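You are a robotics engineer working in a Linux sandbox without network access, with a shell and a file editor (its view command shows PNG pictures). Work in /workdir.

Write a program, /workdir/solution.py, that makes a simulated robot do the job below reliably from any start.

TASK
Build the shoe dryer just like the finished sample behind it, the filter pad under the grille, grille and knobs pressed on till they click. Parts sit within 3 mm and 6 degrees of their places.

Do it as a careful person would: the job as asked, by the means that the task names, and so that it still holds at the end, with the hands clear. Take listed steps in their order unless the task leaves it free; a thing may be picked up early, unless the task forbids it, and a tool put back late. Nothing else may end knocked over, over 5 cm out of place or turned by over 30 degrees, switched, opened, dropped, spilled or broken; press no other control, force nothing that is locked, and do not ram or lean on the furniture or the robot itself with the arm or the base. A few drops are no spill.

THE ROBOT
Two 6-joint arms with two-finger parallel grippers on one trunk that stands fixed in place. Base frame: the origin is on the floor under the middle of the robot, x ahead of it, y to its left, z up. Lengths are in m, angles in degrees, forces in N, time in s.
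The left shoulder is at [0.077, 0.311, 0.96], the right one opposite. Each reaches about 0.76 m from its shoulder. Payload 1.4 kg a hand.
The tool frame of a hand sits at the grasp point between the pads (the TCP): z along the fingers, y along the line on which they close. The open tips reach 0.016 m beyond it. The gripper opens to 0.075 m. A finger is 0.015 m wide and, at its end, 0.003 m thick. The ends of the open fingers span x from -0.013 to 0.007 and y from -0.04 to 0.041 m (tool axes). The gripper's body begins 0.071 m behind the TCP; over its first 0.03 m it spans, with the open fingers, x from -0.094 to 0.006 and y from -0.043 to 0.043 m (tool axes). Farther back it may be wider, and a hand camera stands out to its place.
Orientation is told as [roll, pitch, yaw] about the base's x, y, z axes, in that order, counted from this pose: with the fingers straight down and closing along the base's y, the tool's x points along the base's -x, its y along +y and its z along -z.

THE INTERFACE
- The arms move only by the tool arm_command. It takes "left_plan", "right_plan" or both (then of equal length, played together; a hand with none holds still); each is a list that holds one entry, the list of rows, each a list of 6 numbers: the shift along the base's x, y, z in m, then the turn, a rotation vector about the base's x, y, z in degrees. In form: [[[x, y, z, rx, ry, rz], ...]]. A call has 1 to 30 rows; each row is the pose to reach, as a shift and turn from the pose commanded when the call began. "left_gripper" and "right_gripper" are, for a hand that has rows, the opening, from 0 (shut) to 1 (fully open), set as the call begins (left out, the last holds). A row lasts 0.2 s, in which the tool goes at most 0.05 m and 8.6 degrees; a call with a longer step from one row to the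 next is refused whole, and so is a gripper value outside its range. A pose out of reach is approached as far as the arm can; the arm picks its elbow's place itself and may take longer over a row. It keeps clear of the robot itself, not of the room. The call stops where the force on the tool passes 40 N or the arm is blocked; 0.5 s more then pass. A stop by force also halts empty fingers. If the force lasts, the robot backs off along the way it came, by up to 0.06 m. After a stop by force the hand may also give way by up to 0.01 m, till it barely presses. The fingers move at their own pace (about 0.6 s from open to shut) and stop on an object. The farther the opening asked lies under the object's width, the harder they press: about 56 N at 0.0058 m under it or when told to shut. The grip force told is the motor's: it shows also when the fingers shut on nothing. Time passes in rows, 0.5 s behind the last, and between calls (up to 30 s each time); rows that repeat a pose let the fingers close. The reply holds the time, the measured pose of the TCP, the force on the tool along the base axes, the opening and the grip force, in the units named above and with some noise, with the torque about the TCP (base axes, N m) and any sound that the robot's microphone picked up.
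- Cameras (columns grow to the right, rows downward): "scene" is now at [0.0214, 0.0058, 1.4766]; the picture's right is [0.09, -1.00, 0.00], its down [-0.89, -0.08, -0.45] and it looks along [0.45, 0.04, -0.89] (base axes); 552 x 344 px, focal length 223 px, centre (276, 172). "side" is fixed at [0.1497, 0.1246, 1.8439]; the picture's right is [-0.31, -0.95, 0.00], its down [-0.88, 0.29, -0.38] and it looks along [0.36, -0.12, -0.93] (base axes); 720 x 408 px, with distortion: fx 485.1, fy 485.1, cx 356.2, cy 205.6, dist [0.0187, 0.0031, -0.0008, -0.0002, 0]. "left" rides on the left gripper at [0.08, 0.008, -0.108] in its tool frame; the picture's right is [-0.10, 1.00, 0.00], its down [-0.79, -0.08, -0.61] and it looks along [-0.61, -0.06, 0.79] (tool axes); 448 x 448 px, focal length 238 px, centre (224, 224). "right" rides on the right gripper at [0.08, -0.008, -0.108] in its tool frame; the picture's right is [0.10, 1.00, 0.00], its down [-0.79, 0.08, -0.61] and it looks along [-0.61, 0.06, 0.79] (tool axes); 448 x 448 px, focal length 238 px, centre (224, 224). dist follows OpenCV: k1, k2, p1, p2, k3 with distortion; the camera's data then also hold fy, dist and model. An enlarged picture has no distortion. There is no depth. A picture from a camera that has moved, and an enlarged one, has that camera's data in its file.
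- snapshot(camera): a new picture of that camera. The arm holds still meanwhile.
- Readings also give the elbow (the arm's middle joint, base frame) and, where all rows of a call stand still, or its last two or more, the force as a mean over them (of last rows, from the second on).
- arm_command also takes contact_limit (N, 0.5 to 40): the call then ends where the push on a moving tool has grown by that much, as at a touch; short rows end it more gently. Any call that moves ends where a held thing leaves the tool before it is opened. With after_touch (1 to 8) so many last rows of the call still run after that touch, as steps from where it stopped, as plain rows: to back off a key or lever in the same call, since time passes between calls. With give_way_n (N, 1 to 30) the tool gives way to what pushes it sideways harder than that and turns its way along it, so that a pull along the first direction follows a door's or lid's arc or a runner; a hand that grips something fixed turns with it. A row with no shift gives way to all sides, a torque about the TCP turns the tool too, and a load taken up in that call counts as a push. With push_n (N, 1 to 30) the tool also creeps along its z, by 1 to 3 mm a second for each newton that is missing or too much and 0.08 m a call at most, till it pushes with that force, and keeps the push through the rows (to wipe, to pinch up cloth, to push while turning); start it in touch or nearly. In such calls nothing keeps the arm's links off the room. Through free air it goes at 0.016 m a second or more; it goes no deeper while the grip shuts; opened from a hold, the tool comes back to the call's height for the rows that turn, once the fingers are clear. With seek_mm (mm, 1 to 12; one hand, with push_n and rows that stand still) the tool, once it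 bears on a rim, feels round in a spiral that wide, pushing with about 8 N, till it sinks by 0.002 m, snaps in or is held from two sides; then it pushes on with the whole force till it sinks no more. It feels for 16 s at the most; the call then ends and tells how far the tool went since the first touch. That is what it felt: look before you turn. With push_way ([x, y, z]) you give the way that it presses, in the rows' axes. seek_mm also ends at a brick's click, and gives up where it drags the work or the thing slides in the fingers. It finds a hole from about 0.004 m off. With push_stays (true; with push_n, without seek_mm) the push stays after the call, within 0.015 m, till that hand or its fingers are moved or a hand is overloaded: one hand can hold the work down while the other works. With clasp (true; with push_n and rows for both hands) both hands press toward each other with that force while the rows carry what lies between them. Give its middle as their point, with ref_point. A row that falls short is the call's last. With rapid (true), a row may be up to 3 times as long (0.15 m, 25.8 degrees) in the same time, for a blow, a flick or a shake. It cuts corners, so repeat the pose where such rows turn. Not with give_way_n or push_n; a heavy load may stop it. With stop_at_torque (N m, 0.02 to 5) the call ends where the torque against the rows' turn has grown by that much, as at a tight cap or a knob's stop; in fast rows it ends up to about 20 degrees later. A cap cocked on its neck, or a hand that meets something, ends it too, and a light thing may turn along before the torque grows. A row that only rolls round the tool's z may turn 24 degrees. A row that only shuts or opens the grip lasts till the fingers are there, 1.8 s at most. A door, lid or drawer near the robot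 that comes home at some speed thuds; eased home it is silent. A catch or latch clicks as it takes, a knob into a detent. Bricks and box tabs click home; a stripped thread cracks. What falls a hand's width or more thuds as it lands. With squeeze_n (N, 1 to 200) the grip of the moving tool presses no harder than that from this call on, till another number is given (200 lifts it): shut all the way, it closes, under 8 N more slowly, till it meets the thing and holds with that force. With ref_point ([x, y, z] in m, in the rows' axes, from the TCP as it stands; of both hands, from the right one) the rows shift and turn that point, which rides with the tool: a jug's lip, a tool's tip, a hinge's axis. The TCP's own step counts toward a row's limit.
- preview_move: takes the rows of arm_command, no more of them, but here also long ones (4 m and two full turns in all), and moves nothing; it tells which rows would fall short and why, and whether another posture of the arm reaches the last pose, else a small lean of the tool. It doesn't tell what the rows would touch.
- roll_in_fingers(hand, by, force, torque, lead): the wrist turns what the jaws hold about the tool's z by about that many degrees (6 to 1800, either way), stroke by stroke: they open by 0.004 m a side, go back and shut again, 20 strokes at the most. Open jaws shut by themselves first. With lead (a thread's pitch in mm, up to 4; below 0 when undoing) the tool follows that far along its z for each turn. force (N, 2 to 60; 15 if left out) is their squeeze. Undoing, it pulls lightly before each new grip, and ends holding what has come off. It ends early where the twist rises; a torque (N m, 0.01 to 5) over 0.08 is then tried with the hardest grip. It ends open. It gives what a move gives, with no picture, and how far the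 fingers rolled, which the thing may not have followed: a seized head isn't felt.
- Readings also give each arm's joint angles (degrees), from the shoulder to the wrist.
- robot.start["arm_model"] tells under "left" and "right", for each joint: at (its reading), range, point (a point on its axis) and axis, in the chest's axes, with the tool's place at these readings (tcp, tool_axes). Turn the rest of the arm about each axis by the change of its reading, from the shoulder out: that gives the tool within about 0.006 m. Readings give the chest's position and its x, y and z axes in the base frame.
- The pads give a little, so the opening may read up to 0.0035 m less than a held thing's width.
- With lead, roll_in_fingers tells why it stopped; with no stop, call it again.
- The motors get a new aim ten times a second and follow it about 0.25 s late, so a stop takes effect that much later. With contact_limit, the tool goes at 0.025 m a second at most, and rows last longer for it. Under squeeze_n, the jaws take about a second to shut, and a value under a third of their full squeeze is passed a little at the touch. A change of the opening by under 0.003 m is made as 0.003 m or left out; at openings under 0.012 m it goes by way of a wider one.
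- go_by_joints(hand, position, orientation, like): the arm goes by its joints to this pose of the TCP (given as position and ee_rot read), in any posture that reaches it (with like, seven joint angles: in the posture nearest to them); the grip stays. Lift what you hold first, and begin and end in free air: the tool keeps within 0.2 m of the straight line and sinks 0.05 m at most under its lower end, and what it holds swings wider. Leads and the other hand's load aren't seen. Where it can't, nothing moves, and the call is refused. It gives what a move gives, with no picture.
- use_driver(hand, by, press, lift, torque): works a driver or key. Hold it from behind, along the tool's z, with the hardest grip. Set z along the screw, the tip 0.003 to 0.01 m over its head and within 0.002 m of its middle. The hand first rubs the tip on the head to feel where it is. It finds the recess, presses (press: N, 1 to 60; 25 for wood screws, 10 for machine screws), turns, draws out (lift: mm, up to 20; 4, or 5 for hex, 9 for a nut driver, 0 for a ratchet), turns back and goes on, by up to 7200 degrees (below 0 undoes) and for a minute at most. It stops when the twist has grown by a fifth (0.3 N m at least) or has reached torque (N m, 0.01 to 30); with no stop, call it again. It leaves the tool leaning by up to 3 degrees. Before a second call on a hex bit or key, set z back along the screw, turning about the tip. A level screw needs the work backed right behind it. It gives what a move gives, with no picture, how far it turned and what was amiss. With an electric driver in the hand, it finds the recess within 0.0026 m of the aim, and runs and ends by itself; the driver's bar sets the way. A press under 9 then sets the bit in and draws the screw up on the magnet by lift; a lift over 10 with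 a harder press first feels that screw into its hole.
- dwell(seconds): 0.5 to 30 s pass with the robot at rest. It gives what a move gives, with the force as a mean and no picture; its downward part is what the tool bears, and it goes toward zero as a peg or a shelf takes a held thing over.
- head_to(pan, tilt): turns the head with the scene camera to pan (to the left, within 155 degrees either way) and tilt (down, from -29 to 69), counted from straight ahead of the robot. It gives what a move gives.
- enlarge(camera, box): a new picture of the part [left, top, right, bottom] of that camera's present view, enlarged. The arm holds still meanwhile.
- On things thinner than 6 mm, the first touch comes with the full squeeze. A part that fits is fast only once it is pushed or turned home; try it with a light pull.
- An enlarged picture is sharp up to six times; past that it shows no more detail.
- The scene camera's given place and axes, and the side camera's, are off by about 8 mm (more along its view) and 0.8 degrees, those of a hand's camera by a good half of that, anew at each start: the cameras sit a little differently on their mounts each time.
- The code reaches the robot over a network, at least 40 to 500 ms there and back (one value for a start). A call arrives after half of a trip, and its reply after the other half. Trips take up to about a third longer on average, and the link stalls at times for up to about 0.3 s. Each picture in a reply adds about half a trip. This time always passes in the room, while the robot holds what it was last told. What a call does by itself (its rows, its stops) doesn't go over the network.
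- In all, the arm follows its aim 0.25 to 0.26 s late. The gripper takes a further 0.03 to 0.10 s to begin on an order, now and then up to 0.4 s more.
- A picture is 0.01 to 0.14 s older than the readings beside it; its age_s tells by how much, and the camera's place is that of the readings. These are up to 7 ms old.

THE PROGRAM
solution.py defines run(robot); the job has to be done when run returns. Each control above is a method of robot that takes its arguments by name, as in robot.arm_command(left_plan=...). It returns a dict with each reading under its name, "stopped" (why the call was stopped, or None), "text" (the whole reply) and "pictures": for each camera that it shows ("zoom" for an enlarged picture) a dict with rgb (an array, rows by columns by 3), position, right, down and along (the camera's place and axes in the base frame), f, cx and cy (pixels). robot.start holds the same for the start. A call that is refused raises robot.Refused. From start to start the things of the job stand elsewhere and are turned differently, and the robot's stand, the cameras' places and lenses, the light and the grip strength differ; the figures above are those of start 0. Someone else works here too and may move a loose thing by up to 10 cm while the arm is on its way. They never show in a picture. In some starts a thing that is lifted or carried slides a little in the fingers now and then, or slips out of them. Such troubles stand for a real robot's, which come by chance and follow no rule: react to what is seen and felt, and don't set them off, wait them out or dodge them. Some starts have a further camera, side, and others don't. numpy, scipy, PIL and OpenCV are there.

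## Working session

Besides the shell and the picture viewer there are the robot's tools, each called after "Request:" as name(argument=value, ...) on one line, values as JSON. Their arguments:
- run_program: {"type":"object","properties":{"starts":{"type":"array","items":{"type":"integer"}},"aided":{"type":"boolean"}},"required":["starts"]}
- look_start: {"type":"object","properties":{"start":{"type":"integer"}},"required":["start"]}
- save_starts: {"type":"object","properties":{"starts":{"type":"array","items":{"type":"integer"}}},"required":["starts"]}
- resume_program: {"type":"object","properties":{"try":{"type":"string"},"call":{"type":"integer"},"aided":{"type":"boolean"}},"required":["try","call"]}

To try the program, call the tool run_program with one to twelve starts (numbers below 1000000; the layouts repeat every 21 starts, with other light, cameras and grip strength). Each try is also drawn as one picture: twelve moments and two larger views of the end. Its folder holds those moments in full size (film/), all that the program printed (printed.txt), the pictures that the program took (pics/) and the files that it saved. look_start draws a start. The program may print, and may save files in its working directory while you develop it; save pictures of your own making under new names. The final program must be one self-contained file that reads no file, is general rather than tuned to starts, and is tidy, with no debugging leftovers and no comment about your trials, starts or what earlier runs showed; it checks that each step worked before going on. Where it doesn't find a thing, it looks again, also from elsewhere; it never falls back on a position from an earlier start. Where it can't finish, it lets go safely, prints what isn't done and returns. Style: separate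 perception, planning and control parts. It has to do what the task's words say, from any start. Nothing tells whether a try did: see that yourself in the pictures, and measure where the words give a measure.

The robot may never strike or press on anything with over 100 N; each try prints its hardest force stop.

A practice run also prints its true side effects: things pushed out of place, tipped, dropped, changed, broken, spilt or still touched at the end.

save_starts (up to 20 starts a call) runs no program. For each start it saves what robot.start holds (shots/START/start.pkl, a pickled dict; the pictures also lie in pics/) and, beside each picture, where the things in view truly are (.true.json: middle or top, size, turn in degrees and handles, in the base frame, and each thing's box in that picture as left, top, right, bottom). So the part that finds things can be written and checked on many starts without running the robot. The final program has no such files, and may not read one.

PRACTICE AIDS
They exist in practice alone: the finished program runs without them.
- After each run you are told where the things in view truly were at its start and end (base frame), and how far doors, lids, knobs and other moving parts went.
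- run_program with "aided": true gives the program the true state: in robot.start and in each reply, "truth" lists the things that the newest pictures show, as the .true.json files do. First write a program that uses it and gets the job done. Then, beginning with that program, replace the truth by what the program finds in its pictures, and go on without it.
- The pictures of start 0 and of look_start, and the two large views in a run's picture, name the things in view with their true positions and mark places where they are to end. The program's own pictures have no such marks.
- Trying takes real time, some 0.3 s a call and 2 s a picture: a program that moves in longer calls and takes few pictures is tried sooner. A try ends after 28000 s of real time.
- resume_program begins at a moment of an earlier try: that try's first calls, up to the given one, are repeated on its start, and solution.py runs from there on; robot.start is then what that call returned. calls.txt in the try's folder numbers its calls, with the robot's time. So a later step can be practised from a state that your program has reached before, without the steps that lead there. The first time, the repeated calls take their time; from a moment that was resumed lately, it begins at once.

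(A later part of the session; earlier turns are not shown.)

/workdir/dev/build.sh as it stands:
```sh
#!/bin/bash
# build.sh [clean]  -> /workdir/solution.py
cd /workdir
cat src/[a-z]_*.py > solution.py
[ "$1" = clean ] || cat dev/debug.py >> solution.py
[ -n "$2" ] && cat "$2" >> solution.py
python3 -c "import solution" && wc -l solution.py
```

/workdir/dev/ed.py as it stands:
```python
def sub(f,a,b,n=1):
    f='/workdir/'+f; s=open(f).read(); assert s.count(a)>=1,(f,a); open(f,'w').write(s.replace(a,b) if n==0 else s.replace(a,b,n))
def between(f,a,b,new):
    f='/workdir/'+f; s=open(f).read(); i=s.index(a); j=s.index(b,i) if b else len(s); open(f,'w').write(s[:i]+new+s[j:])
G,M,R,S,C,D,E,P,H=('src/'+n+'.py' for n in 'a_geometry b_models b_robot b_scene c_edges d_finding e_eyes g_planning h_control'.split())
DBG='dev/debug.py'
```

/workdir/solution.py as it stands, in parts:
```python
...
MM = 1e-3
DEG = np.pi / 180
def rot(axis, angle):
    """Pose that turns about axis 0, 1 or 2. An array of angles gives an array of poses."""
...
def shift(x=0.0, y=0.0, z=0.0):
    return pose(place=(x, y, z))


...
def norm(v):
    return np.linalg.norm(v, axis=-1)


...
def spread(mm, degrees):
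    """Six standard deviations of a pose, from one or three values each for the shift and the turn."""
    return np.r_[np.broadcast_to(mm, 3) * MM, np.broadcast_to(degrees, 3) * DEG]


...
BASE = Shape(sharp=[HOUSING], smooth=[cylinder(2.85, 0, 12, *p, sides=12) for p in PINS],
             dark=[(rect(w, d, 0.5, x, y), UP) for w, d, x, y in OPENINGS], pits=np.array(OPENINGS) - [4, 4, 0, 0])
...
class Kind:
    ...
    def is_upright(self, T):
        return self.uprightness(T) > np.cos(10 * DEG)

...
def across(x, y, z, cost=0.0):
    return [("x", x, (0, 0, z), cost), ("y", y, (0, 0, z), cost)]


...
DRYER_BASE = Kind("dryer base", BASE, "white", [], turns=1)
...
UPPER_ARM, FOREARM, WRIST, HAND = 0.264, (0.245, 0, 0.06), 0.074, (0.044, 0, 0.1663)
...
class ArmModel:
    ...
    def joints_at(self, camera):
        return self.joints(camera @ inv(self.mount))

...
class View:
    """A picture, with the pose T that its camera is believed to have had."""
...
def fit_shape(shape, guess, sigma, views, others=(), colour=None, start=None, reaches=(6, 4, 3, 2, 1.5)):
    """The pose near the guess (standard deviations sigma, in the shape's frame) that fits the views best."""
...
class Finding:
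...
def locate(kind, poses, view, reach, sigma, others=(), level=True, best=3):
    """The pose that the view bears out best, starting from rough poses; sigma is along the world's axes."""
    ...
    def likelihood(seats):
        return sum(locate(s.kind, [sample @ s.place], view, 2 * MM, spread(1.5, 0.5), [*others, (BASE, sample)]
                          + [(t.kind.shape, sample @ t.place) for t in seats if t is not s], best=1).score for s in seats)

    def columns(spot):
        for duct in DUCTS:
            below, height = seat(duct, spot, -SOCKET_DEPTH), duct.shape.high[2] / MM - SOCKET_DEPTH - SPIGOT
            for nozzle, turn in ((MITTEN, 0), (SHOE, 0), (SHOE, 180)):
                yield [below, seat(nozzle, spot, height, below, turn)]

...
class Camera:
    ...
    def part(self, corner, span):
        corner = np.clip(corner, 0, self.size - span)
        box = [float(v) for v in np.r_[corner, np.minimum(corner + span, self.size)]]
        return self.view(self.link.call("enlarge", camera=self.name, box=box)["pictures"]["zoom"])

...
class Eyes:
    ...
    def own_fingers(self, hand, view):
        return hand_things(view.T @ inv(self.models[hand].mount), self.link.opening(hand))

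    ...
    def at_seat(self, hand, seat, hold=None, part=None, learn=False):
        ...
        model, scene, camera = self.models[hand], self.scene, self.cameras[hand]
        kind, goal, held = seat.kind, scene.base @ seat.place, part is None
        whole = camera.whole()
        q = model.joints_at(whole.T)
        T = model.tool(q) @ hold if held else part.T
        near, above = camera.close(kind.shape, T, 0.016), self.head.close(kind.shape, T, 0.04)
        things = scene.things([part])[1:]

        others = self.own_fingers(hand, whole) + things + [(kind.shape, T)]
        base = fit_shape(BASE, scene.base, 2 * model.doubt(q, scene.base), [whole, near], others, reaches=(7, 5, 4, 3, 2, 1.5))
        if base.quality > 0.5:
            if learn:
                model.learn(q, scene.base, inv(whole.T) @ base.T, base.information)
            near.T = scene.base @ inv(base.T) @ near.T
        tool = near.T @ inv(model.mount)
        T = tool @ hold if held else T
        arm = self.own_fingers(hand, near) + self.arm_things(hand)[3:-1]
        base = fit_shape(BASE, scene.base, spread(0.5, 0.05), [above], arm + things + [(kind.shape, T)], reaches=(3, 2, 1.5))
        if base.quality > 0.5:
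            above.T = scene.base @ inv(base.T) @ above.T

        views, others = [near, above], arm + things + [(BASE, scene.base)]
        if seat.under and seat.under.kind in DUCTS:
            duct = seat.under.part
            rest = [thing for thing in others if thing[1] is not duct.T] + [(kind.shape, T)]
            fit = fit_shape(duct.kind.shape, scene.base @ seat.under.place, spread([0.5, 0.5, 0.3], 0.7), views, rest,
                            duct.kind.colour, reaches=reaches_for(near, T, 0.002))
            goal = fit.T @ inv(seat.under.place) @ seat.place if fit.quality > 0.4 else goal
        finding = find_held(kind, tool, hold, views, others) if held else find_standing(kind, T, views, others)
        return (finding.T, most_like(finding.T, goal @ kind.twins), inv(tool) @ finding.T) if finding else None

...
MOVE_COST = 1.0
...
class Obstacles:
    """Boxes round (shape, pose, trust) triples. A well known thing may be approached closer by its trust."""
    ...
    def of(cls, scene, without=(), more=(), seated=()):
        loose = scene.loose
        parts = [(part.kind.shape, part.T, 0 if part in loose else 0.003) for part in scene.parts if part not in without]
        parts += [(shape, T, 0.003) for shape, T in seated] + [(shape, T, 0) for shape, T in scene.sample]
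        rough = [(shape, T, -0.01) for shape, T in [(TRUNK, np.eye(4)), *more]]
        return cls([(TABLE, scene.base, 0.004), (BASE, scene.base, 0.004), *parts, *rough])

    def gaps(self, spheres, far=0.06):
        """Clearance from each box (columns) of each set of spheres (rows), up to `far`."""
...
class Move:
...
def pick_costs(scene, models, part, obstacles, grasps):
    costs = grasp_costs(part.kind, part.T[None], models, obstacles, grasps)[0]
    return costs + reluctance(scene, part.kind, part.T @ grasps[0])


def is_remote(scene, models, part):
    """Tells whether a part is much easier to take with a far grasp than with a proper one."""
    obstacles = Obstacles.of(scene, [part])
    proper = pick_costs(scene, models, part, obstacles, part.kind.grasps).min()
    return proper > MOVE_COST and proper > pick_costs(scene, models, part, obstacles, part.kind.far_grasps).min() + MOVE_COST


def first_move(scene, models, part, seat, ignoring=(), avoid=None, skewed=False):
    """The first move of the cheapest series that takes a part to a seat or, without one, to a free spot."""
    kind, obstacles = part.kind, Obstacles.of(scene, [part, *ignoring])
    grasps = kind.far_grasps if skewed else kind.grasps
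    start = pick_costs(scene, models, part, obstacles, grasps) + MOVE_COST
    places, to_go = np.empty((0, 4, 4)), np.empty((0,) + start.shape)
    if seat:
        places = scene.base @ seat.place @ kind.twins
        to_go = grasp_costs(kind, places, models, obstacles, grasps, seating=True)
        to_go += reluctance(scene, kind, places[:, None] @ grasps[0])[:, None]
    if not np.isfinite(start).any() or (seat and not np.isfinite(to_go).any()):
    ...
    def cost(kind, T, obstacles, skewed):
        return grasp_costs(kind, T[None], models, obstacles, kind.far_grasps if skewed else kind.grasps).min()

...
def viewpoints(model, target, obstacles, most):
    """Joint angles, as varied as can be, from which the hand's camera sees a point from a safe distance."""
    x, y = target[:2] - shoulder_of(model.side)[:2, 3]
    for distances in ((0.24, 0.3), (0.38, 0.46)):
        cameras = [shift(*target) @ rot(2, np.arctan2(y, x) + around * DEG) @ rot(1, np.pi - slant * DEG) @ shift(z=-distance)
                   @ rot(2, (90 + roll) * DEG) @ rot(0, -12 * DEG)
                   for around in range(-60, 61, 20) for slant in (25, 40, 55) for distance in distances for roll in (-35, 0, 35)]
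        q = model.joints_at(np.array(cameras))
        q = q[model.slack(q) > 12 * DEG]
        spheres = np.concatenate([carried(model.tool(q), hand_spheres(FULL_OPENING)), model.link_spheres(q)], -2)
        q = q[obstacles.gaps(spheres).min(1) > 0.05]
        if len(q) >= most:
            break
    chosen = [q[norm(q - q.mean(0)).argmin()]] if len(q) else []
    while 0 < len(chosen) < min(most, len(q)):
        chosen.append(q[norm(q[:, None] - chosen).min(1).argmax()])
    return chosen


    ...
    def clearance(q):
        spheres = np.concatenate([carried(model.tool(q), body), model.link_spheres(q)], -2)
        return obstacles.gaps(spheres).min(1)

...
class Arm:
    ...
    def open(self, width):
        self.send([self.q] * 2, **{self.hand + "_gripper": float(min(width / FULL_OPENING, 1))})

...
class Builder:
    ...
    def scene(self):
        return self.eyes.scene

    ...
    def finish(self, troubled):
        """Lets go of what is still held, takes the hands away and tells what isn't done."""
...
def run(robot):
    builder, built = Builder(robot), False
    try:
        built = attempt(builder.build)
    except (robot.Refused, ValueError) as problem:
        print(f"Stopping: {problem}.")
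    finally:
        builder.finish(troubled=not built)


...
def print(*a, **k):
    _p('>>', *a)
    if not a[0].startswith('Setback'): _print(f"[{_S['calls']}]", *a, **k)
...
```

```bash
cd /workdir && cat src/c_edges.py; sed -n 1,343p src/d_finding.py
```

```text
# ======================================================================================================
# Perception: fitting a shape's edges to a picture
# ======================================================================================================


def camera_pose(picture):
    return pose(np.array([picture["right"], picture["down"], picture["along"]]).T, picture["position"])


def intrinsics(f, centre):
    return np.array([[f, 0, centre[0]], [0, f, centre[1]], [0, 0, 1]])


def project(camera, f, centre, points):
    p = apply(inv(camera), points)
    return p[..., :2] / np.maximum(p[..., 2:], 1e-3) * f + centre


class View:
    """A picture, with the pose T that its camera is believed to have had."""

    def __init__(self, rgb, f, centre, T, colours=COLOURS, shown=None):
        self.rgb, self.f, self.centre, self.T, self.colours = rgb, f, np.asarray(centre), T, colours
        self.shown = np.ones(rgb.shape[:2], np.uint8) if shown is None else shown
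        self.size = np.array(rgb.shape[1::-1])
        self.image = cv2.GaussianBlur(rgb.astype(np.float32), (0, 0), 0.8)
        self.cache = {}

    def facing(self, point, radius, size):
        """The part of the view within the radius round a point, as a camera aimed at that point would see it."""
        way = point - self.T[:3, 3]
        T = moved(self.T, np.r_[0, 0, 0, turn_between(self.T[:3, 2], way)])
        f, centre = size / 2 * norm(way) / radius, np.full(2, (size - 1) / 2)
        source = intrinsics(self.f, self.centre) @ self.T[:3, :3].T @ T[:3, :3] @ inv(intrinsics(f, centre))
        image = cv2.GaussianBlur(self.rgb, (0, 0), 0.4 * self.f / f) if self.f > 1.5 * f else self.rgb
        flags = cv2.INTER_LINEAR | cv2.WARP_INVERSE_MAP
        rgb = cv2.warpPerspective(image, source, (size, size), flags=flags, borderMode=cv2.BORDER_REPLICATE)
        shown = cv2.warpPerspective(self.shown, source, (size, size), flags=flags)
        return View(rgb, f, centre, T, self.colours, shown)

    def pixels(self, points, T=np.eye(4)):
        return project(inv(T) @ self.T, self.f, self.centre, points)

    def rays(self, pixels):
        flat = (np.asarray(pixels, float) - self.centre) / self.f
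        return np.concatenate([flat, np.ones(flat.shape[:-1] + (1,))], -1) @ self.T[:3, :3].T

    def on_level(self, pixels, z):
        """Where the pixels' rays meet the level plane at height z."""
        rays = self.rays(pixels)
        return self.T[:3, 3] + rays * (z - self.T[2, 3]) / np.minimum(rays[..., 2:], -1e-3)

    def holds(self, pixels, border=4):
        return ((pixels > border) & (pixels < self.size - 1 - border)).all(-1)


def likeness(view, colour):
    """For each pixel, from 0 to 1, how well it matches a colour."""
    if colour not in view.cache:
        hue, saturation, value = cv2.split(cv2.cvtColor(view.image / 255, cv2.COLOR_RGB2HSV))
        saturation *= value / (value + 0.02)
        match = 0
        for (h0, h1), (s0, s1), (v0, v1) in view.colours[colour]:
            beyond = [(abs((hue - (h0 + h1) / 2 + 180) % 360 - 180) - (h1 - h0) / 2) / 6 - (h1 - h0 == 360),
                      (s0 - saturation) / 0.14 - (s0 == 0), (saturation - s1) / 0.14 - (s1 == 1),
                      (v0 - value) / 0.1 - (v0 == 0), (value - v1) / 0.14 - (v1 == 1)]
            match = np.maximum(match, np.clip(0.5 - np.maximum.reduce(beyond), 0, 1))
        view.cache[colour] = match.astype(np.float32)
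    return view.cache[colour]


def silhouette(view, things):
    """Mask of the pixels that (shape, pose) pairs cover."""
    mask = np.zeros(view.rgb.shape[:2], np.uint8)
    for shape, T in things:
        for solid in shape.solids:
            if apply(inv(view.T) @ T, solid)[:, 2].min() > 0.005:
                corners = np.clip(view.pixels(solid, T), -2e4, 2e4)
                cv2.fillConvexPoly(mask, cv2.convexHull((corners * 16).astype(np.int32)), 1, shift=4)
    return mask


def grown(mask, by):
    disc = cv2.getStructuringElement(cv2.MORPH_ELLIPSE, (2 * abs(by) + 1,) * 2)
    return (cv2.dilate if by > 0 else cv2.erode)(mask, disc)


def lookup(image, pixels):
    x, y = pixels[..., 0].astype(np.float32), pixels[..., 1].astype(np.float32)
    return cv2.remap(image, x, y, cv2.INTER_LINEAR, borderMode=cv2.BORDER_REPLICATE)


def hidden(points, eye, shape):
    """Which points a shape hides from the eye, all in the shape's frame."""
    way, length = unit(eye - points), norm(eye - points)
    out = np.zeros(len(points), bool)
    along = ((shape.middle - points) * way).sum(1, keepdims=True)
    near = np.flatnonzero(norm(points + along * way - shape.middle) < shape.radius)
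    for planes in shape.planes if len(near) else ():
        height = points[near] @ planes[:, :3].T + planes[:, 3] + 5e-5
        slope = way[near] @ planes[:, :3].T
        t = -height / np.where(abs(slope) < 1e-9, 1e-9, slope)
        enter, leave = np.where(slope <= -1e-9, t, -9).max(1), np.where(slope > -1e-9, t, 9).min(1)
        out[near] |= np.maximum(enter, 6e-4) < np.minimum(leave, length[near])
    if len(shape.pits):
        at_rim = points[:, :2] - way[:, :2] * points[:, 2:] / np.maximum(way[:, 2:], 1e-3)
        within = [(abs(p[:, None] - shape.pits[:, 2:]) < shape.pits[:, :2] / 2).all(2) for p in (at_rim, points[:, :2])]
        out &= ~((within[0] & within[1]).any(1) & (points[:, 2] < 0))
    return out


@dataclass
class EdgePoints:
    points: np.ndarray    # in the shape's frame
    pixels: np.ndarray
    normals: np.ndarray   # in the picture: into a marking, out of an outline
    outline: np.ndarray
    marking: np.ndarray


def edge_points(shape, T, view, others=(), gap=5, most=500, vents=True):
    """Points along those edges of a shape that the view shows; `others` are (shape, pose) pairs in the way."""
    eye, roles = (inv(T) @ view.T)[:3, 3], shape.roles
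    facing = np.einsum("ekj,ej->ek", shape.normals, unit(eye - shape.ends[:, 0]))
    outline = (facing.prod(1) < 0) & (roles != RIDGE)
    crease = (facing.min(1) > 0.25 * np.isin(roles, (RIDGE, VENT))) & (roles != SMOOTH) & (vents | (roles != VENT))
    edges = np.flatnonzero(outline | crease)
    ahead = (apply(inv(view.T) @ T, shape.ends[edges])[..., 2] > 0.01).all(1)
    ends = view.pixels(shape.ends[edges], T)
    length = np.minimum(norm(ends[:, 1] - ends[:, 0]), 3000) * ahead
    total = np.r_[0, np.cumsum(length)]
    at = np.arange(gap / 2, total[-1], gap)
    k = np.searchsorted(total, at) - 1
    edges, share = edges[k], ((at - total[k]) / length[k])[:, None]
    points = shape.ends[edges, 0] * (1 - share) + shape.ends[edges, 1] * share
    keep = np.flatnonzero(view.holds(view.pixels(points, T)))
    keep = keep[::1 + len(keep) // most]
    keep = keep[~hidden(points[keep], eye, shape)]
    for other, where in others:
        X = inv(where) @ T
        keep = keep[~hidden(apply(X, points[keep]), apply(X, eye[None])[0], other)]
    edges, points = edges[keep], points[keep]
    pixels = view.pixels(points, T)
    tangent = unit(view.pixels(points + 1e-4 * unit(shape.ends[edges, 1] - shape.ends[edges, 0]), T) - pixels)
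    normals = np.c_[tangent[:, 1], -tangent[:, 0]]
    outward = view.pixels(points + 1e-4 * shape.normals[edges].sum(1), T) - pixels
    normals[outline[edges] & ((outward * normals).sum(1) < 0)] *= -1
    return EdgePoints(points, pixels, normals, outline[edges], roles[edges] >= DARK)


def find_edges(view, seen, reach, colour=None):
    """For each edge point: how far along its normal the likeliest edge lies, and how clear it is (0 to 1)."""
    steps = np.arange(-np.ceil(2 * reach) - 3, np.ceil(2 * reach) + 4)
    line = seen.pixels[:, None] + steps[:, None] * seen.normals[:, None]
    aside = 1.5 * seen.normals[:, None, ::-1] * [-1, 1]
    profile = sum(lookup(view.image, line + k * aside) for k in (-1, 0, 1)) / 3
    change = profile[:, 2:] - profile[:, :-2]
    slope = norm(change)
    slope[seen.marking[:, None] & (change.sum(2) > 0)] = 0
    peaks = np.zeros_like(slope)
    peaks[:, 1:-1] = slope[:, 1:-1] * ((slope[:, 1:-1] >= slope[:, 2:]) & (slope[:, 1:-1] > slope[:, :-2]))
    strength = np.maximum(peaks * 14 / np.sqrt(norm(profile[:, 1:-1]) + 60) - 5, 0)
    clear = np.minimum(strength / 25, 1)
    merit = np.sqrt(strength) * np.exp(-0.5 * (steps[1:-1] / reach) ** 2)
    if colour:
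        inside = lookup(likeness(view, colour), line[:, 1:-1] - 2.5 * seen.normals[:, None])
        fitting = np.where(seen.marking[:, None], 1, 0.15 + 0.85 * inside)
        merit, clear = merit * fitting, clear * fitting
    i, k = np.arange(len(merit)), merit.argmax(1).clip(1, merit.shape[1] - 2)
    a, b, c = slope[i, k - 1], slope[i, k], slope[i, k + 1]
    return steps[k + 1] + np.clip(0.5 * (a - c) / np.minimum(a - 2 * b + c, -1e-6), -0.5, 0.5), clear[i, k]


def edge_jacobian(view, T, points, normals):
    """Pixels that each point moves along its normal for a twist of the shape in its own frame."""
    M = inv(view.T) @ T
    p = apply(M, points)
    pull = np.c_[normals, -(normals * p[:, :2] / p[:, 2:]).sum(1)] * view.f / p[:, 2:] @ M[:3, :3]
    return np.c_[pull, np.cross(points, pull)]


@dataclass
class Fit:
    T: np.ndarray
    quality: float = 0.0   # share of the edge points that lie on an edge of the picture
    count: int = 0
    information: np.ndarray = field(default_factory=lambda: np.zeros((6, 6)))


def fit_shape(shape, guess, sigma, views, others=(), colour=None, start=None, reaches=(6, 4, 3, 2, 1.5)):
    """The pose near the guess (standard deviations sigma, in the shape's frame) that fits the views best."""
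    T = guess if start is None else start
    prior = np.diag(1 / np.asarray(sigma) ** 2) if np.ndim(sigma) == 1 else inv(sigma)
    result = Fit(T)
    for reach in reaches:
        matches = []
        for view in views:
            # Each vent looks like the next, so they only count once the rest has come close.
            close = reach <= max(2, 1.2 * MM * view.f / norm(T[:3, 3] - view.T[:3, 3]))
            seen = edge_points(shape, T, view, others, vents=close)
            if len(seen.points) >= 5:
                offset, clear = find_edges(view, seen, reach, colour)
                matches.append((view, seen, seen.pixels + offset[:, None] * seen.normals, clear))
        if not matches:
            return Fit(T)
        for softness in (0.8, 0.6, 0.45):
            information, pull, hits = np.zeros((6, 6)), -prior @ untwist(inv(guess) @ T), []
            for view, seen, targets, clear in matches:
                miss = ((targets - view.pixels(seen.points, T)) * seen.normals).sum(1)
                J = edge_jacobian(view, T, seen.points, seen.normals)
                weight = clear / (1 + (miss / (reach * softness)) ** 2) ** 2 / 4
                information += J.T @ (J * weight[:, None])
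                pull += J.T @ (weight * miss)
                hits.append(np.minimum(3 * clear, 1) * (abs(miss) < 1.3))
            T = T @ twist(np.linalg.solve(prior + information, pull))
        hits = np.concatenate(hits)
        result = Fit(T, float(hits.mean()), len(hits), information)
    return result


# ======================================================================================================
# Perception: finding things
# ======================================================================================================


def middle_of(shape, T):
    return T[:3, :3] @ shape.middle + T[:3, 3]


def edge_layers(view):
    """Eight maps of how clear an edge of each direction is, smeared so that a near miss still counts."""
    dx, dy = cv2.Sobel(view.image, -1, 1, 0) / 8, cv2.Sobel(view.image, -1, 0, 1) / 8
    xx, xy, yy = (dx * dx).sum(2), (dx * dy).sum(2), (dy * dy).sum(2)
    size = np.sqrt(xx + yy) * 14 / np.sqrt(norm(view.image) + 60)
    clear, angle = size / (size + 10), 0.5 * np.arctan2(2 * xy, xx - yy)
    layers = [grown(clear * np.cos(angle - k * np.pi / 8) ** 8, 1) for k in range(8)]
    return [np.where(view.shown, cv2.GaussianBlur(layer, (0, 0), 0.9), 0.25) for layer in layers]


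def scan(kind, poses, view, reach, others=(), level=True, best=3):
    """Slides each pose by up to `reach` across the view and returns the likeliest results.

    With `level` the poses keep their height, else their distance from the camera.
    """
    shape, eye = kind.shape, view.T[:3, 3]
    middles = np.array([middle_of(shape, T) for T in poses])
    middle = middles.mean(0)
    distance, pixel = norm(middle - eye), np.clip(shape.radius / 32, 0.7 * MM, 2 * MM)
    radius = shape.radius * distance / max(distance - shape.radius, distance / 2) + 6 * pixel
    radius += norm(np.cross(middles - middle, unit(middle - eye))).max()
    window = view.facing(middle, radius + reach, int(2 * (radius + reach) / pixel))
    span = int(reach / pixel) + 1
    colour = np.where(window.shown, likeness(window, kind.colour), 0.4)
    layers = np.pad(np.array(edge_layers(window) + [colour], np.float32), ((0, 0), (span, span), (span, span)), "edge")
    slid = np.lib.stride_tricks.sliding_window_view(layers, (2 * span + 1,) * 2, axis=(1, 2))

    def mean(layer, pixels):
        x, y = np.clip(pixels.round().astype(int), 0, window.size - 1).T
        return slid[layer, y, x].mean(0) if len(x) else 0

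    results = []
    for T, here in zip(poses, middles):
        seen = edge_points(shape, T, window, others, gap=4, most=150)
        if len(seen.points) < 8:
            continue
        rim, outward = seen.pixels[seen.outline], seen.normals[seen.outline]
        direction = np.round(np.arctan2(seen.normals[:, 1], seen.normals[:, 0]) * 8 / np.pi).astype(int) % 8
        score = mean(direction, seen.pixels) + 0.5 * mean(8, rim - 3 * outward) - 0.35 * mean(8, rim + 3 * outward)
        y, x = np.unravel_index(score.argmax(), score.shape)
        pixels = window.pixels(here[None]) + [x - span, y - span]
        there = window.on_level(pixels, here[2]) if level else eye + unit(window.rays(pixels)) * norm(here - eye)
        results.append((score.max(), shift(*there[0] - here) @ T))
    return [T for _, T in sorted(results, key=lambda result: -result[0])[:best]]


def bare_pixels(shape, T, view, others):
    """Masks of a shape's silhouette, and of what the other things leave visible of it."""
    own = silhouette(view, [(shape, T)])
    nearer = [(s, X) for s, X in others if hidden(apply(inv(X) @ T, shape.skin), (inv(X) @ view.T)[:3, 3], s).any()]
    bare = own & view.shown & ~grown(silhouette(view, [thing for thing in nearer if thing[0] is not BASE]), 1)
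    for _, X in (thing for thing in nearer if thing[0] is BASE):
        above = apply(inv(X) @ T, shape.points)
        if abs(above[:, :2].mean(0) / BASE.high[:2]).max() < 1:
            above[:, 2] = np.maximum(above[:, 2], -0.003)
            bare &= cv2.fillConvexPoly(np.zeros_like(own), cv2.convexHull(view.pixels(above, X).astype(np.int32)), 1)
        else:
            bare &= ~silhouette(view, [(BASE, X)])
    return own, bare


def window_on(shape, T, view):
    return view.facing(middle_of(shape, T), 1.25 * shape.radius + 5 * MM, 128)


def visible_share(shape, T, view, others):
    own, bare = bare_pixels(shape, T, window_on(shape, T, view), others)
    return bare.sum() / max(own.sum(), 1)


def colour_agreement(kind, T, view, others=()):
    """From 0 to 1: the part's colour should fill its silhouette and end at its outline."""
    window = window_on(kind.shape, T, view)
    own, bare = bare_pixels(kind.shape, T, window, others)
    inside, ring = (grown(own, -2) & bare) > 0, grown(own, 6) & ~grown(own, 2)
    around = (ring & window.shown & ~grown(silhouette(window, others), 1)) > 0
    colour = likeness(window, kind.colour)
    if inside.sum() <= 0.12 * own.sum():
        return 0.0
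    return float(colour[inside].mean() * (1 - colour[around].sum() / max(around.sum(), ring.sum() / 2, 1)))


@dataclass
class Finding:
    kind: Kind
    T: np.ndarray
    score: float = 0.0
    fit: Fit = None


def own_axes(T, sigma):
    """Covariance in the frame T of errors whose standard deviations are given along the outer frame's axes."""
    turn = np.kron(np.eye(2), T[:3, :3])
    return turn.T @ np.diag(sigma ** 2) @ turn


def reaches_for(view, T, slack):
    """How far to look for edges, round by round, when they may be off by the length `slack`."""
    pixels = slack * view.f / norm(T[:3, 3] - view.T[:3, 3])
    return [r for r in (20, 14, 9, 6) if r < pixels] + [4, 3, 2, 1.5]


def locate(kind, poses, view, reach, sigma, others=(), level=True, best=3):
    """The pose that the view bears out best, starting from rough poses; sigma is along the world's axes."""
    found = Finding(kind, poses[0])
    starts = scan(kind, poses, view, reach, others, level, best)
    if kind is SHOE and level and len(poses) > 1:
        starts += [T @ SHOE_REVERSED for T in starts[:1] if SHOE.is_upright(T)]
    for T in [*starts, poses[0]]:
        reaches = reaches_for(view, T, max(4 * MM, kind.shape.radius / 12))
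        fit = fit_shape(kind.shape, T, own_axes(T, sigma), [view], others, kind.colour, reaches=reaches)
        score = (fit.quality + colour_agreement(kind, fit.T, view, others)) / 2
        if score > found.score:
            found = Finding(kind, fit.T, score, fit)
    return found


def resting_poses(kind, rest, pixel, level, view):
    """A part lying in one way on a level top, seen at a pixel, in all its directions."""
    height = level + middle_of(kind.shape, rest)[2]
    x, y, _ = view.on_level([pixel], height)[0]
    same = np.sum((rest @ kind.twins @ inv(rest))[:, 2, 2] > 0.99)
    return shift(x, y, level) @ rot(2, np.arange(0, 360 / same - 1, 15) * DEG) @ rest


def seeds(view, colour, free, scale, most):
    """The middles of the patches of a colour within the mask `free`, which the caller may shrink meanwhile.

    Patches that stand alone come before those that belong to a wide area of the colour.
    """
    taken, alone = np.zeros_like(free), 1 - 0.6 * cv2.blur(likeness(view, colour), (9 * scale,) * 2)
    for _ in range(most):
        density = cv2.blur(likeness(view, colour) * (free & ~taken), (scale, scale))
        _, peak, _, pixel = cv2.minMaxLoc(cv2.blur(density, (scale, scale)) * alone)
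        if peak < 0.22:
            return
        cv2.circle(taken, pixel, int(1.3 * scale), 1, -1)
        yield pixel


def level_mask(view, T, w, d, z, x=0, y=0):
    """Mask of a level rectangle, given in mm in the frame T."""
    corners = apply(T, rect(w, d, z, x, y) * MM)
    outline = np.concatenate([np.linspace(a, b, 20) for a, b in zip(corners, np.roll(corners, 1, axis=0))])
    outline = outline[apply(inv(view.T), outline)[:, 2] > 0.03]
    mask = np.zeros_like(view.shown)
    if len(outline):
        cv2.fillConvexPoly(mask, cv2.convexHull(view.pixels(outline).astype(np.int32)), 1)
    return mask & view.shown


def pixel_scale(view, length, level):
    return max(int(length * view.f / norm(view.on_level([view.size / 2], level)[0] - view.T[:3, 3])), 2)


LIKELY = 0.55   # the score from which a finding is taken for real
ON_A_TOP = spread([6, 6, 1], [0.5, 0.5, 10])
USUAL_HEIGHT = 0.78   # of the base's top on a work bench; the search starts there


def find_base(view, others):
    """The empty base: a white box with six dark openings, with its front toward the robot."""
    best = Finding(DRYER_BASE, None)
    free = level_mask(view, np.eye(4), 2000, 2000, USUAL_HEIGHT / MM) & ~silhouette(view, others)
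    for pixel in seeds(view, "white", free, pixel_scale(view, 0.07, USUAL_HEIGHT), 40):
        for level in USUAL_HEIGHT + np.array([0, -0.07, 0.07]):
            x, y, _ = view.on_level([pixel], level)[0]
            if np.hypot(x, y) < 0.95 and best.score < 0.7:
                poses = shift(x, y, level) @ rot(2, np.arctan2(y, x) + np.arange(-138, -40, 8) * DEG)
                finding = locate(DRYER_BASE, poses, view, 0.1, spread(40, [1.5, 1.5, 6]), others, best=2)
                best = max(best, finding, key=lambda f: f.score)
    return best


def find_sample(view, base, others):
    """The sample's base, on a plinth behind the empty one. Its front may lie in shade, so its edges count most."""
    best = Finding(SAMPLE_BASE, None)
    free = level_mask(view, base, 900, 450, 50, y=350) & ~silhouette(view, [*others, (BASE, base)])
    for pixel in seeds(view, "white", free, pixel_scale(view, 0.04, base[2, 3]), 12):
        for level in base[2, 3] + np.arange(0.02, 0.11, 0.02) if best.score < 0.75 else ():
            poses = pose(base[:3, :3], view.on_level([pixel], level)[0]) @ rot(2, np.array([0, -5, 5]) * DEG)
            finding = locate(SAMPLE_BASE, poses, view, 0.12, spread(20, [0.3, 0.3, 4]), others, best=1)
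            finding.score = (finding.score + finding.fit.quality) / 2 if finding.fit else 0
            best = max(best, finding, key=lambda f: f.score)
    return best


def read_sample(view, sample, others):
    """The seats that the sample shows filled, in the order to fill them: low and front before high and back."""

    def seat(kind, spot, height, under=None, turn=0):
        return Seat(kind, shift(*np.r_[spot, height] * MM) @ rot(2, turn * DEG), under)

    def likelihood(seats):
        return sum(locate(s.kind, [sample @ s.place], view, 2 * MM, spread(1.5, 0.5), [*others, (BASE, sample)]
                          + [(t.kind.shape, sample @ t.place) for t in seats if t is not s], best=1).score for s in seats)

    def columns(spot):
        for duct in DUCTS:
            below, height = seat(duct, spot, -SOCKET_DEPTH), duct.shape.high[2] / MM - SOCKET_DEPTH - SPIGOT
            for nozzle, turn in ((MITTEN, 0), (SHOE, 0), (SHOE, 180)):
                yield [below, seat(nozzle, spot, height, below, turn)]

    pad = seat(PAD, WELL, -SOCKET_DEPTH)
    knobs = max(([seat(kind, pin, 1) for kind, pin in zip(order, PINS)]
                 for order in itertools.permutations((HEAT_KNOB, TIMER_KNOB))), key=likelihood)
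    uprights = [max(columns(spot), key=likelihood) for spot in DUCT_SOCKETS]
    seats = [pad, seat(GRILLE, WELL, 0, pad), *knobs, seat(CEDAR, SLOT, -SOCKET_DEPTH)]
    for duct in (SHORT_DUCT, LONG_DUCT):
        seats += [column[k] for k in (0, 1) for column in uprights if column[0].kind is duct]
    return seats


def part_at(kind, pixel, view, base, others, any_way):
    """The part that explains a pixel best: standing on the table or, with `any_way`, also fallen or on the base."""
    table, best = base[2, 3] - BASE_HEIGHT * MM, Finding(kind, None)
    levels = (table, base[2, 3]) if any_way and silhouette(view, [(BASE, base)])[pixel[::-1]] else (table,)
    for rest, level in itertools.product(kind.rests if any_way else kind.rests[:1], levels):
        poses = resting_poses(kind, rest, pixel, level, view)
        finding = locate(kind, poses, view, kind.shape.radius * 0.8 + 5 * MM, ON_A_TOP, others)
        over_base = is_over(base, middle_of(kind.shape, finding.T))
        too_far = min(norm(finding.T[:2, 3] - shoulder_of(side)[:2, 3]) for side in SIDES.values()) > 0.85
        finding.score -= 0.08 * (rest is not kind.rests[0]) + 0.1 * over_base
        finding.score -= too_far or over_base == (level == table)
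        if finding.score > best.score and grown(silhouette(view, [(kind.shape, finding.T)]), 3)[pixel[::-1]]:
            best = finding
        if best.score > 0.85:
            break
    return best


def shared_out(options, view):
    """The best choice of findings, at most one from each row and column, of which none hides another."""
    while True:
        pairs = linear_sum_assignment([[min(LIKELY - f.score, 0) for f in row] for row in options])
        chosen = [options[i][j] for i, j in zip(*pairs) if options[i][j].score > LIKELY]
        rivals = [(f, g) for f, g in itertools.permutations(chosen, 2)
                  if visible_share(f.kind.shape, f.T, view, [(g.kind.shape, g.T)]) < 0.2]
        if not rivals:
            return chosen
        min(rivals[0], key=lambda f: f.score).score = 0


def find_parts(view, wanted, free, base, known, any_way):
    """Finds parts of the wanted kinds where the mask `free` allows. `known` holds (shape, pose) pairs."""
    found, free, scale = [], free.copy(), pixel_scale(view, 0.014, base[2, 3] - BASE_HEIGHT * MM)
    for colour in COLOURS:
        kinds, options, chosen = [kind for kind in wanted if kind.colour == colour], [], []
        for pixel in seeds(view, colour, free, scale, 3 * len(kinds) + 10 if kinds else 0):
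            others = known + [(f.kind.shape, f.T) for f in found + chosen]
            findings = {kind: part_at(kind, pixel, view, base, others, any_way) for kind in set(kinds)}
            best = max(findings.values(), key=lambda f: f.score)
            if best.score > LIKELY:
                free &= ~grown(silhouette(view, [(best.kind.shape, best.T)]), 2)
                options.append([findings[kind] for kind in kinds])
                chosen = shared_out(options, view)
            if sum(f.score > 0.78 for f in chosen) == len(kinds):
                break
        found += chosen
    return found


def changes(before, view):
    """Mask of where a view differs from an earlier one that was taken in the same direction."""
    onto = np.c_[np.eye(2), view.centre - before.centre]
    image = cv2.warpAffine(before.image, onto, view.size, dst=view.image.copy(), borderMode=cv2.BORDER_TRANSPARENT)
    return (norm(view.image - image) > 35).astype(np.uint8)


def largest_patch(view, colour, free):
    """The middle of the largest patch of a colour within the mask `free`; None if there are only specks."""
    mask = grown(grown((likeness(view, colour) > 0.4).astype(np.uint8) & free, -1), 3)
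    _, _, stats, middles = cv2.connectedComponentsWithStats(mask)
    areas = stats[1:, cv2.CC_STAT_AREA]
    return middles[1 + areas.argmax()] if areas.max(initial=0) > 150 else None


def right_way_up(kind, T, views, others):
    """T, or T turned over if the light and dark spots on the part's faces speak for that."""
    def brightness(view, spots, T):
        return np.log(lookup(view.image, view.pixels(spots * MM, T)[None]).sum(-1) + 15).mean()

    def evidence(view, T):
        return sum(brightness(view, light, T) - brightness(view, dark, T) + head_start
                   for side, light, dark, head_start in kind.faces
                   if side * unit((inv(T) @ view.T)[:3, 3] - kind.shape.middle)[2] > 0.3)

    findings = [(view, locate(kind, [T], view, 0.005, spread(2, 0.7), others, best=1)) for view in views]
    doubt = sum(f.score ** 2 * (evidence(view, f.T @ kind.flip) - evidence(view, f.T)) for view, f in findings)
    return T @ kind.flip if doubt > 0 else T


def stuck_poses(kind, T):
    """Ways in which a part may have stuck on its way into the seated pose T."""
    tilts = [np.eye(4)] + [rot(axis, angle * DEG) for axis in (0, 1) for angle in (-20, -10, 10, 20)]
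    return [shift(z=share * kind.entry) @ T @ tilt for share in (0.3, 0.65, 1) for tilt in tilts]


def clashes(shape, T, others):
    points = np.vstack([shape.points, shape.ends.mean(1)])
    return any(other.encloses(apply(inv(X) @ T, points), 0.004).any() for other, X in others)


def identify(kind, hunches, above, near, base, others):
    """However a part lies near the first hunch: what the view from above suggests is tested in the near view."""
    shape, table = kind.shape, base[2, 3] - BASE_HEIGHT * MM
    pixel, reach = above.pixels(middle_of(shape, hunches[0])[None])[0], 0.8 * shape.radius + 5 * MM

    def tested(T, sigma, levels, handicap):
        ray = middle_of(shape, T) - above.T[:3, 3]
        poses = [shift(*ray * (level - shape.lowest(T)) / ray[2]) @ T for level in levels]
        T = locate(kind, poses, near, 0.008, sigma, others, level=len(levels) == 1, best=1).T
        T = fit_shape(shape, T, own_axes(T, sigma), [near, above], others, kind.colour, reaches=(6, 4, 3)).T
        findings = [locate(kind, [T], view, 0.003, spread(1.5, 0.7), others, best=1) for view in (near, above)]
        low, high = sorted(finding.score for finding in findings)
        handicap += 0.25 * clashes(shape, findings[0].T, [(TABLE, base), *others])
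        return Finding(kind, findings[0].T, 0.4 * low + 0.6 * high - handicap)

    starts = [hunches[0], *scan(kind, hunches, above, 0.012, others)]
    found = [tested(T, spread(3, 4), [shape.lowest(T)], 0.04) for T in starts]
    for level, rest in itertools.product((table, base[2, 3]), kind.rests):
        poses = resting_poses(kind, rest, pixel, level, above)
        if level == table or is_over(base, middle_of(shape, poses[0]), 0.02):
            T = locate(kind, poses, above, reach, ON_A_TOP, others).T
            found.append(tested(T, ON_A_TOP, [level], 0.03 * (rest is not kind.rests[0])))
    if max(finding.score for finding in found) < 0.82:
        poses = np.concatenate([resting_poses(kind, lean, pixel, table + 0.02, above) for lean in kind.leans])
        for T in scan(kind, poses, above, reach, others, best=14):
            T = locate(kind, [T], above, 0.003, spread([12, 12, 20], 7), others, best=1).T
            found.append(tested(T, spread(5, 7), table + np.arange(0, 0.075, 0.007), 0.06))
    best = max(found, key=lambda finding: finding.score)
    return Finding(kind, right_way_up(kind, best.T, [near, above], others), best.score)
```

```bash
cd /workdir && dev/build.sh clean && awk 'length>120{print FILENAME":"FNR": "length}' src/*.py | wc -l; python3 -m pyflakes solution.py 2>&1 | head; python3 - <<'EOF'
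import ast,re,collections
s=open('/workdir/solution.py').read();t=ast.parse(s)
names=set()
for n in ast.walk(t):
    if isinstance(n,(ast.FunctionDef,ast.ClassDef)): names.add(n.name)
    if isinstance(n,ast.Name) and isinstance(n.ctx,ast.Store): names.add(n.id)
    if isinstance(n,ast.Attribute) and isinstance(n.ctx,ast.Store): names.add(n.attr)
    if isinstance(n,ast.arg): names.add(n.arg)
    if isinstance(n,ast.alias): names.add(n.asname or n.name)
used=collections.Counter()
for n in ast.walk(t):
    if isinstance(n,ast.Name) and isinstance(n.ctx,ast.Load): used[n.id]+=1
    if isinstance(n,ast.Attribute) and isinstance(n.ctx,ast.Load): used[n.attr]+=1
print([n for n in names if not used[n]])
for f in ast.walk(t):
    if isinstance(f,ast.FunctionDef):
        st={n.id for n in ast.walk(f) if isinstance(n,ast.Name) and isinstance(n.ctx,ast.Store)}|{a.arg for a in f.args.args}
        ld={n.id for n in ast.walk(f) if isinstance(n,ast.Name) and isinstance(n.ctx,ast.Load)}
        u=st-ld-{'_','self','cls'}
        if u: print(f.name,u)
EOF
```

```text
2561 solution.py
17
python3.13: No module named pyflakes
['run', '__init__', '_']
```

```bash
cd /workdir && awk 'length>120{print FILENAME":"FNR":"$0}' src/*.py; file src/*.py | head -3; grep -c $'\r' solution.py; sed -n 1,30p solution.py | cat -A | cut -c1-80 | head -12
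```

```text
src/b_models.py:64:            grid = np.array(list(itertools.product(*(np.linspace(a, b, 2 + int((b - a) / 0.016)) for a, b in zip(low, high)))))
src/b_models.py:236:              across(42, 22, 36) + [("x", 39, (0, 0, 47), 0.8), ("y", 22, (0, 0, 51), 0.6), ("y", 22, (12, 0, 46), 0.8)],
src/b_models.py:252:    "grey": [((-180, 180), (0, 0.17), (0, 0.6)), ((190, 290), (0, 0.45), (0, 0.72)), ((-180, 180), (0, 0.4), (0, 0.15))],
src/b_robot.py:21:    return shoulder, upper, fore, wrist, wrist @ shift(x=WRIST) @ rot(2, q[4]) @ rot(0, q[5]) @ rot(1, np.pi / 2) @ shift(*HAND)
src/b_robot.py:108:    PRIOR = np.r_[np.array([1.5, 2, 2, 3, 3, 3, 1.5, 1.5, 1.5]) * DEG, spread(15, [0.3, 0.3, 1]), spread([4, 4, 7], 0.5)]
src/d_finding.py:205:                          + [(t.kind.shape, sample @ t.place) for t in seats if t is not s], best=1).score for s in seats)
src/e_eyes.py:115:        view = View(cv2.resize(view.rgb, None, fx=2, fy=2, interpolation=cv2.INTER_CUBIC), 2 * view.f, 2 * view.centre + 0.5, view.T)
src/e_eyes.py:239:        base = locate(DRYER_BASE, guesses, view, min(3 * norm(unsure[:3]), 0.08), 2 * unsure.reshape(2, 3).max(1).repeat(3), others, level=False)
src/e_eyes.py:260:        sigma = spread([2.5, 2.5, 1.2], [0.6, 0.6, 4]) if kind.is_upright(part.T) else spread([2.5, 2.5, 1.5], [2, 2, 4])
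src/e_eyes.py:288:        base = fit_shape(BASE, scene.base, 2 * model.doubt(q, scene.base), [whole, near], others, reaches=(7, 5, 4, 3, 2, 1.5))
src/e_eyes.py:296:        base = fit_shape(BASE, scene.base, spread(0.5, 0.05), [above], arm + things + [(kind.shape, T)], reaches=(3, 2, 1.5))
src/g_planning.py:22:        parts = [(part.kind.shape, part.T, 0 if part in loose else 0.003) for part in scene.parts if part not in without]
src/g_planning.py:37:            gaps[near, k] = np.minimum((distance.reshape(spheres[near].shape[:2]) - spheres[near, :, 3]).min(1) + trust, far)
src/g_planning.py:175:    return proper > MOVE_COST and proper > pick_costs(scene, models, part, obstacles, part.kind.far_grasps).min() + MOVE_COST
src/g_planning.py:293:        cameras = [shift(*target) @ rot(2, np.arctan2(y, x) + around * DEG) @ rot(1, np.pi - slant * DEG) @ shift(z=-distance)
src/g_planning.py:295:                   for around in range(-60, 61, 20) for slant in (25, 40, 55) for distance in distances for roll in (-35, 0, 35)]
src/g_planning.py:369:    raised = [shift(z=up) @ model.tool(ends) @ shift(z=-back) for up in (0, 0.04, 0.09, 0.16) for back in (0, 0.05, 0.11)]
0
"""Builds the shoe dryer like the finished sample that stands behind it.$
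$
The file has five parts: geometry, models, perception, planning and control.$
Poses are 4x4 matrices and lengths are in metres, except for the shape tables, w
"""$
import itertools$
import re$
from collections import Counter$
from dataclasses import dataclass, field$
from functools import cached_property$
$
import cv2$bash: file: command not found
```

```bash
cd /workdir/dev && cat > e1.py <<'EOF'
from ed import *
sub(M,'''            grid = np.array(list(itertools.product(*(np.linspace(a, b, 2 + int((b - a) / 0.016)) for a, b in zip(low, high)))))
''','''            marks = [np.linspace(a, b, 2 + int((b - a) / 0.016)) for a, b in zip(low, high)]
            grid = np.array(list(itertools.product(*marks)))
''')
sub(M,'''              across(42, 22, 36) + [("x", 39, (0, 0, 47), 0.8), ("y", 22, (0, 0, 51), 0.6), ("y", 22, (12, 0, 46), 0.8)],
              entry=0.014)''','''              [*across(42, 22, 36), ("x", 39, (0, 0, 47), 0.8), ("y", 22, (0, 0, 51), 0.6),
               ("y", 22, (12, 0, 46), 0.8)], entry=0.014)''')
sub(M,'''(0, 0.45), (0, 0.72)), ((-180, 180), (0, 0.4), (0, 0.15))],''','''(0, 0.45), (0, 0.72)),
             ((-180, 180), (0, 0.4), (0, 0.15))],''')
sub(R,'''    return shoulder, upper, fore, wrist, wrist @ shift(x=WRIST) @ rot(2, q[4]) @ rot(0, q[5]) @ rot(1, np.pi / 2) @ shift(*HAND)
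''','''    tool = wrist @ shift(x=WRIST) @ rot(2, q[4]) @ rot(0, q[5]) @ rot(1, np.pi / 2) @ shift(*HAND)
    return shoulder, upper, fore, wrist, tool
''')
sub(R,'''1.5, 1.5, 1.5]) * DEG, spread(15, [0.3, 0.3, 1]), spread''','''1.5, 1.5, 1.5]) * DEG,
                  spread(15, [0.3, 0.3, 1]), spread''')
between(D,'''    def likelihood(seats):''','''    def columns(spot)''','''    def likelihood(seats):
        total = 0
        for one in seats:
            around = [*others, (BASE, sample)] + [(s.kind.shape, sample @ s.place) for s in seats if s is not one]
            total += locate(one.kind, [sample @ one.place], view, 2 * MM, spread(1.5, 0.5), around, best=1).score
        return total

''')
sub(E,'''        view = View(cv2.resize(view.rgb, None, fx=2, fy=2, interpolation=cv2.INTER_CUBIC), 2 * view.f, 2 * view.centre + 0.5, view.T)
''','''        doubled = cv2.resize(view.rgb, None, fx=2, fy=2, interpolation=cv2.INTER_CUBIC)
        view = View(doubled, 2 * view.f, 2 * view.centre + 0.5, view.T)
''')
sub(E,'''        base = locate(DRYER_BASE, guesses, view, min(3 * norm(unsure[:3]), 0.08), 2 * unsure.reshape(2, 3).max(1).repeat(3), others, level=False)
''','''        reach, sigma = min(3 * norm(unsure[:3]), 0.08), 2 * unsure.reshape(2, 3).max(1).repeat(3)
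        base = locate(DRYER_BASE, guesses, view, reach, sigma, others, level=False)
''')
sub(E,'''        sigma = spread([2.5, 2.5, 1.2], [0.6, 0.6, 4]) if kind.is_upright(part.T) else spread([2.5, 2.5, 1.5], [2, 2, 4])
''','''        height, tilt = (1.2, 0.6) if kind.is_upright(part.T) else (1.5, 2)
        sigma = spread([2.5, 2.5, height], [tilt, tilt, 4])
''')
sub(E,'''        others = self.own_fingers(hand, whole) + things + [(kind.shape, T)]
        base = fit_shape(BASE, scene.base, 2 * model.doubt(q, scene.base), [whole, near], others, reaches=(7, 5, 4, 3, 2, 1.5))
''','''        # Each camera's pose is corrected by where it sees the base.
        others, doubt = self.own_fingers(hand, whole) + things + [(kind.shape, T)], 2 * model.doubt(q, scene.base)
        base = fit_shape(BASE, scene.base, doubt, [whole, near], others, reaches=(7, 5, 4, 3, 2, 1.5))
''')
sub(E,'''        base = fit_shape(BASE, scene.base, spread(0.5, 0.05), [above], arm + things + [(kind.shape, T)], reaches=(3, 2, 1.5))
''','''        others = arm + things + [(kind.shape, T)]
        base = fit_shape(BASE, scene.base, spread(0.5, 0.05), [above], others, reaches=(3, 2, 1.5))
''')
sub(E,'''        views, others = [near, above], arm + things + [(BASE, scene.base)]
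''','''        # A duct has play in its socket, so a nozzle has to go where the duct is seen.
        views, others = [near, above], arm + things + [(BASE, scene.base)]
''')
sub(P,'''        parts = [(part.kind.shape, part.T, 0 if part in loose else 0.003) for part in scene.parts if part not in without]
''','''        parts = [(part.kind.shape, part.T, 0.003 * (part not in loose)) for part in scene.parts if part not in without]
''')
sub(P,'''            gaps[near, k] = np.minimum((distance.reshape(spheres[near].shape[:2]) - spheres[near, :, 3]).min(1) + trust, far)
''','''            clearance = distance.reshape(spheres[near].shape[:2]) - spheres[near, :, 3]
            gaps[near, k] = np.minimum(clearance.min(1) + trust, far)
''')
between(P,'''    obstacles = Obstacles.of(scene, [part])
    proper''','''

def first_move''','''    def cost(grasps):
        return pick_costs(scene, models, part, Obstacles.of(scene, [part]), grasps).min()

    proper = cost(part.kind.grasps)
    return proper > MOVE_COST and proper > cost(part.kind.far_grasps) + MOVE_COST
''')
between(P,'''        cameras = [shift(*target) @ rot(2, np.arctan2''','''        q = model.joints_at(np.array(cameras))''','''        stands = itertools.product(range(-60, 61, 20), (25, 40, 55), distances, (-35, 0, 35))
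        cameras = [shift(*target) @ rot(2, np.arctan2(y, x) + around * DEG) @ rot(1, np.pi - slant * DEG)
                   @ shift(z=-distance) @ rot(2, (90 + roll) * DEG) @ rot(0, -12 * DEG)
                   for around, slant, distance, roll in stands]
''')
sub(P,'''shift(z=-back) for up in (0, 0.04''','''shift(z=-back)
              for up in (0, 0.04''')
sub(H,'''    except (robot.Refused, ValueError) as problem:
        print(f"Stopping: {problem}.")
    finally:
        builder.finish(troubled=not built)''','''    except Exception as problem:   # whatever has gone wrong, the hands have to be got clear
        print(f"Stopping: {problem!r}.")
    builder.finish(troubled=not built)''')
EOF
python3 e1.py && ./build.sh clean && cd .. && awk 'length>120{print FILENAME":"FNR":"$0}' src/*.py; grep -n "CRASH" -B8 -A8 dev/debug.py | tail -30; grep -n -i -E "start [0-9]|trial|run [0-9]|debug|earlier run|practice|truth" solution.py
```

```text
2578 solution.py
145-    _S['move'] = m; tl = lambda T: round(np.degrees(np.arccos(np.clip(-T[2, 2], -1, 1))) * (1 if T[2, 0] <= 0 else -1))
146-    _p(f"== {m.part.kind.name} {self.working[m.arm].hand} {'seat' if m.seat else 'table'}{' skewed' * bool(m.skewed)} cost {m.cost:.1f} w {m.width * 1000:.0f} tilt {tl(m.part.T @ m.grasp)}>{tl(m.place @ m.grasp)} from {m.part.T[:3, 3] * 1000} to {m.place[:3, 3] * 1000} t={self.link.reply['t']:.0f} real={_time.time() - _S['t0']:.0f}")
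147-    return old(self, m)
148-@_wrap(Builder, 'build')
149-def _(old, self):
150-    _S['b'] = self
151-    try: return old(self)
152-    except Setback: raise
153:    except Exception: _p(_tb.format_exc()); print('CRASH', _tb.format_exc()[-500:])
154-    finally: import resource; print(f"end t={self.link.reply['t']:.0f} real={_time.time() - _S['t0']:.0f} cpu={_time.process_time():.0f} {resource.getrusage(0).ru_maxrss // 1000}MB"); _p('forces', np.percentile(_S['F'], [50, 90, 99, 100]))
```

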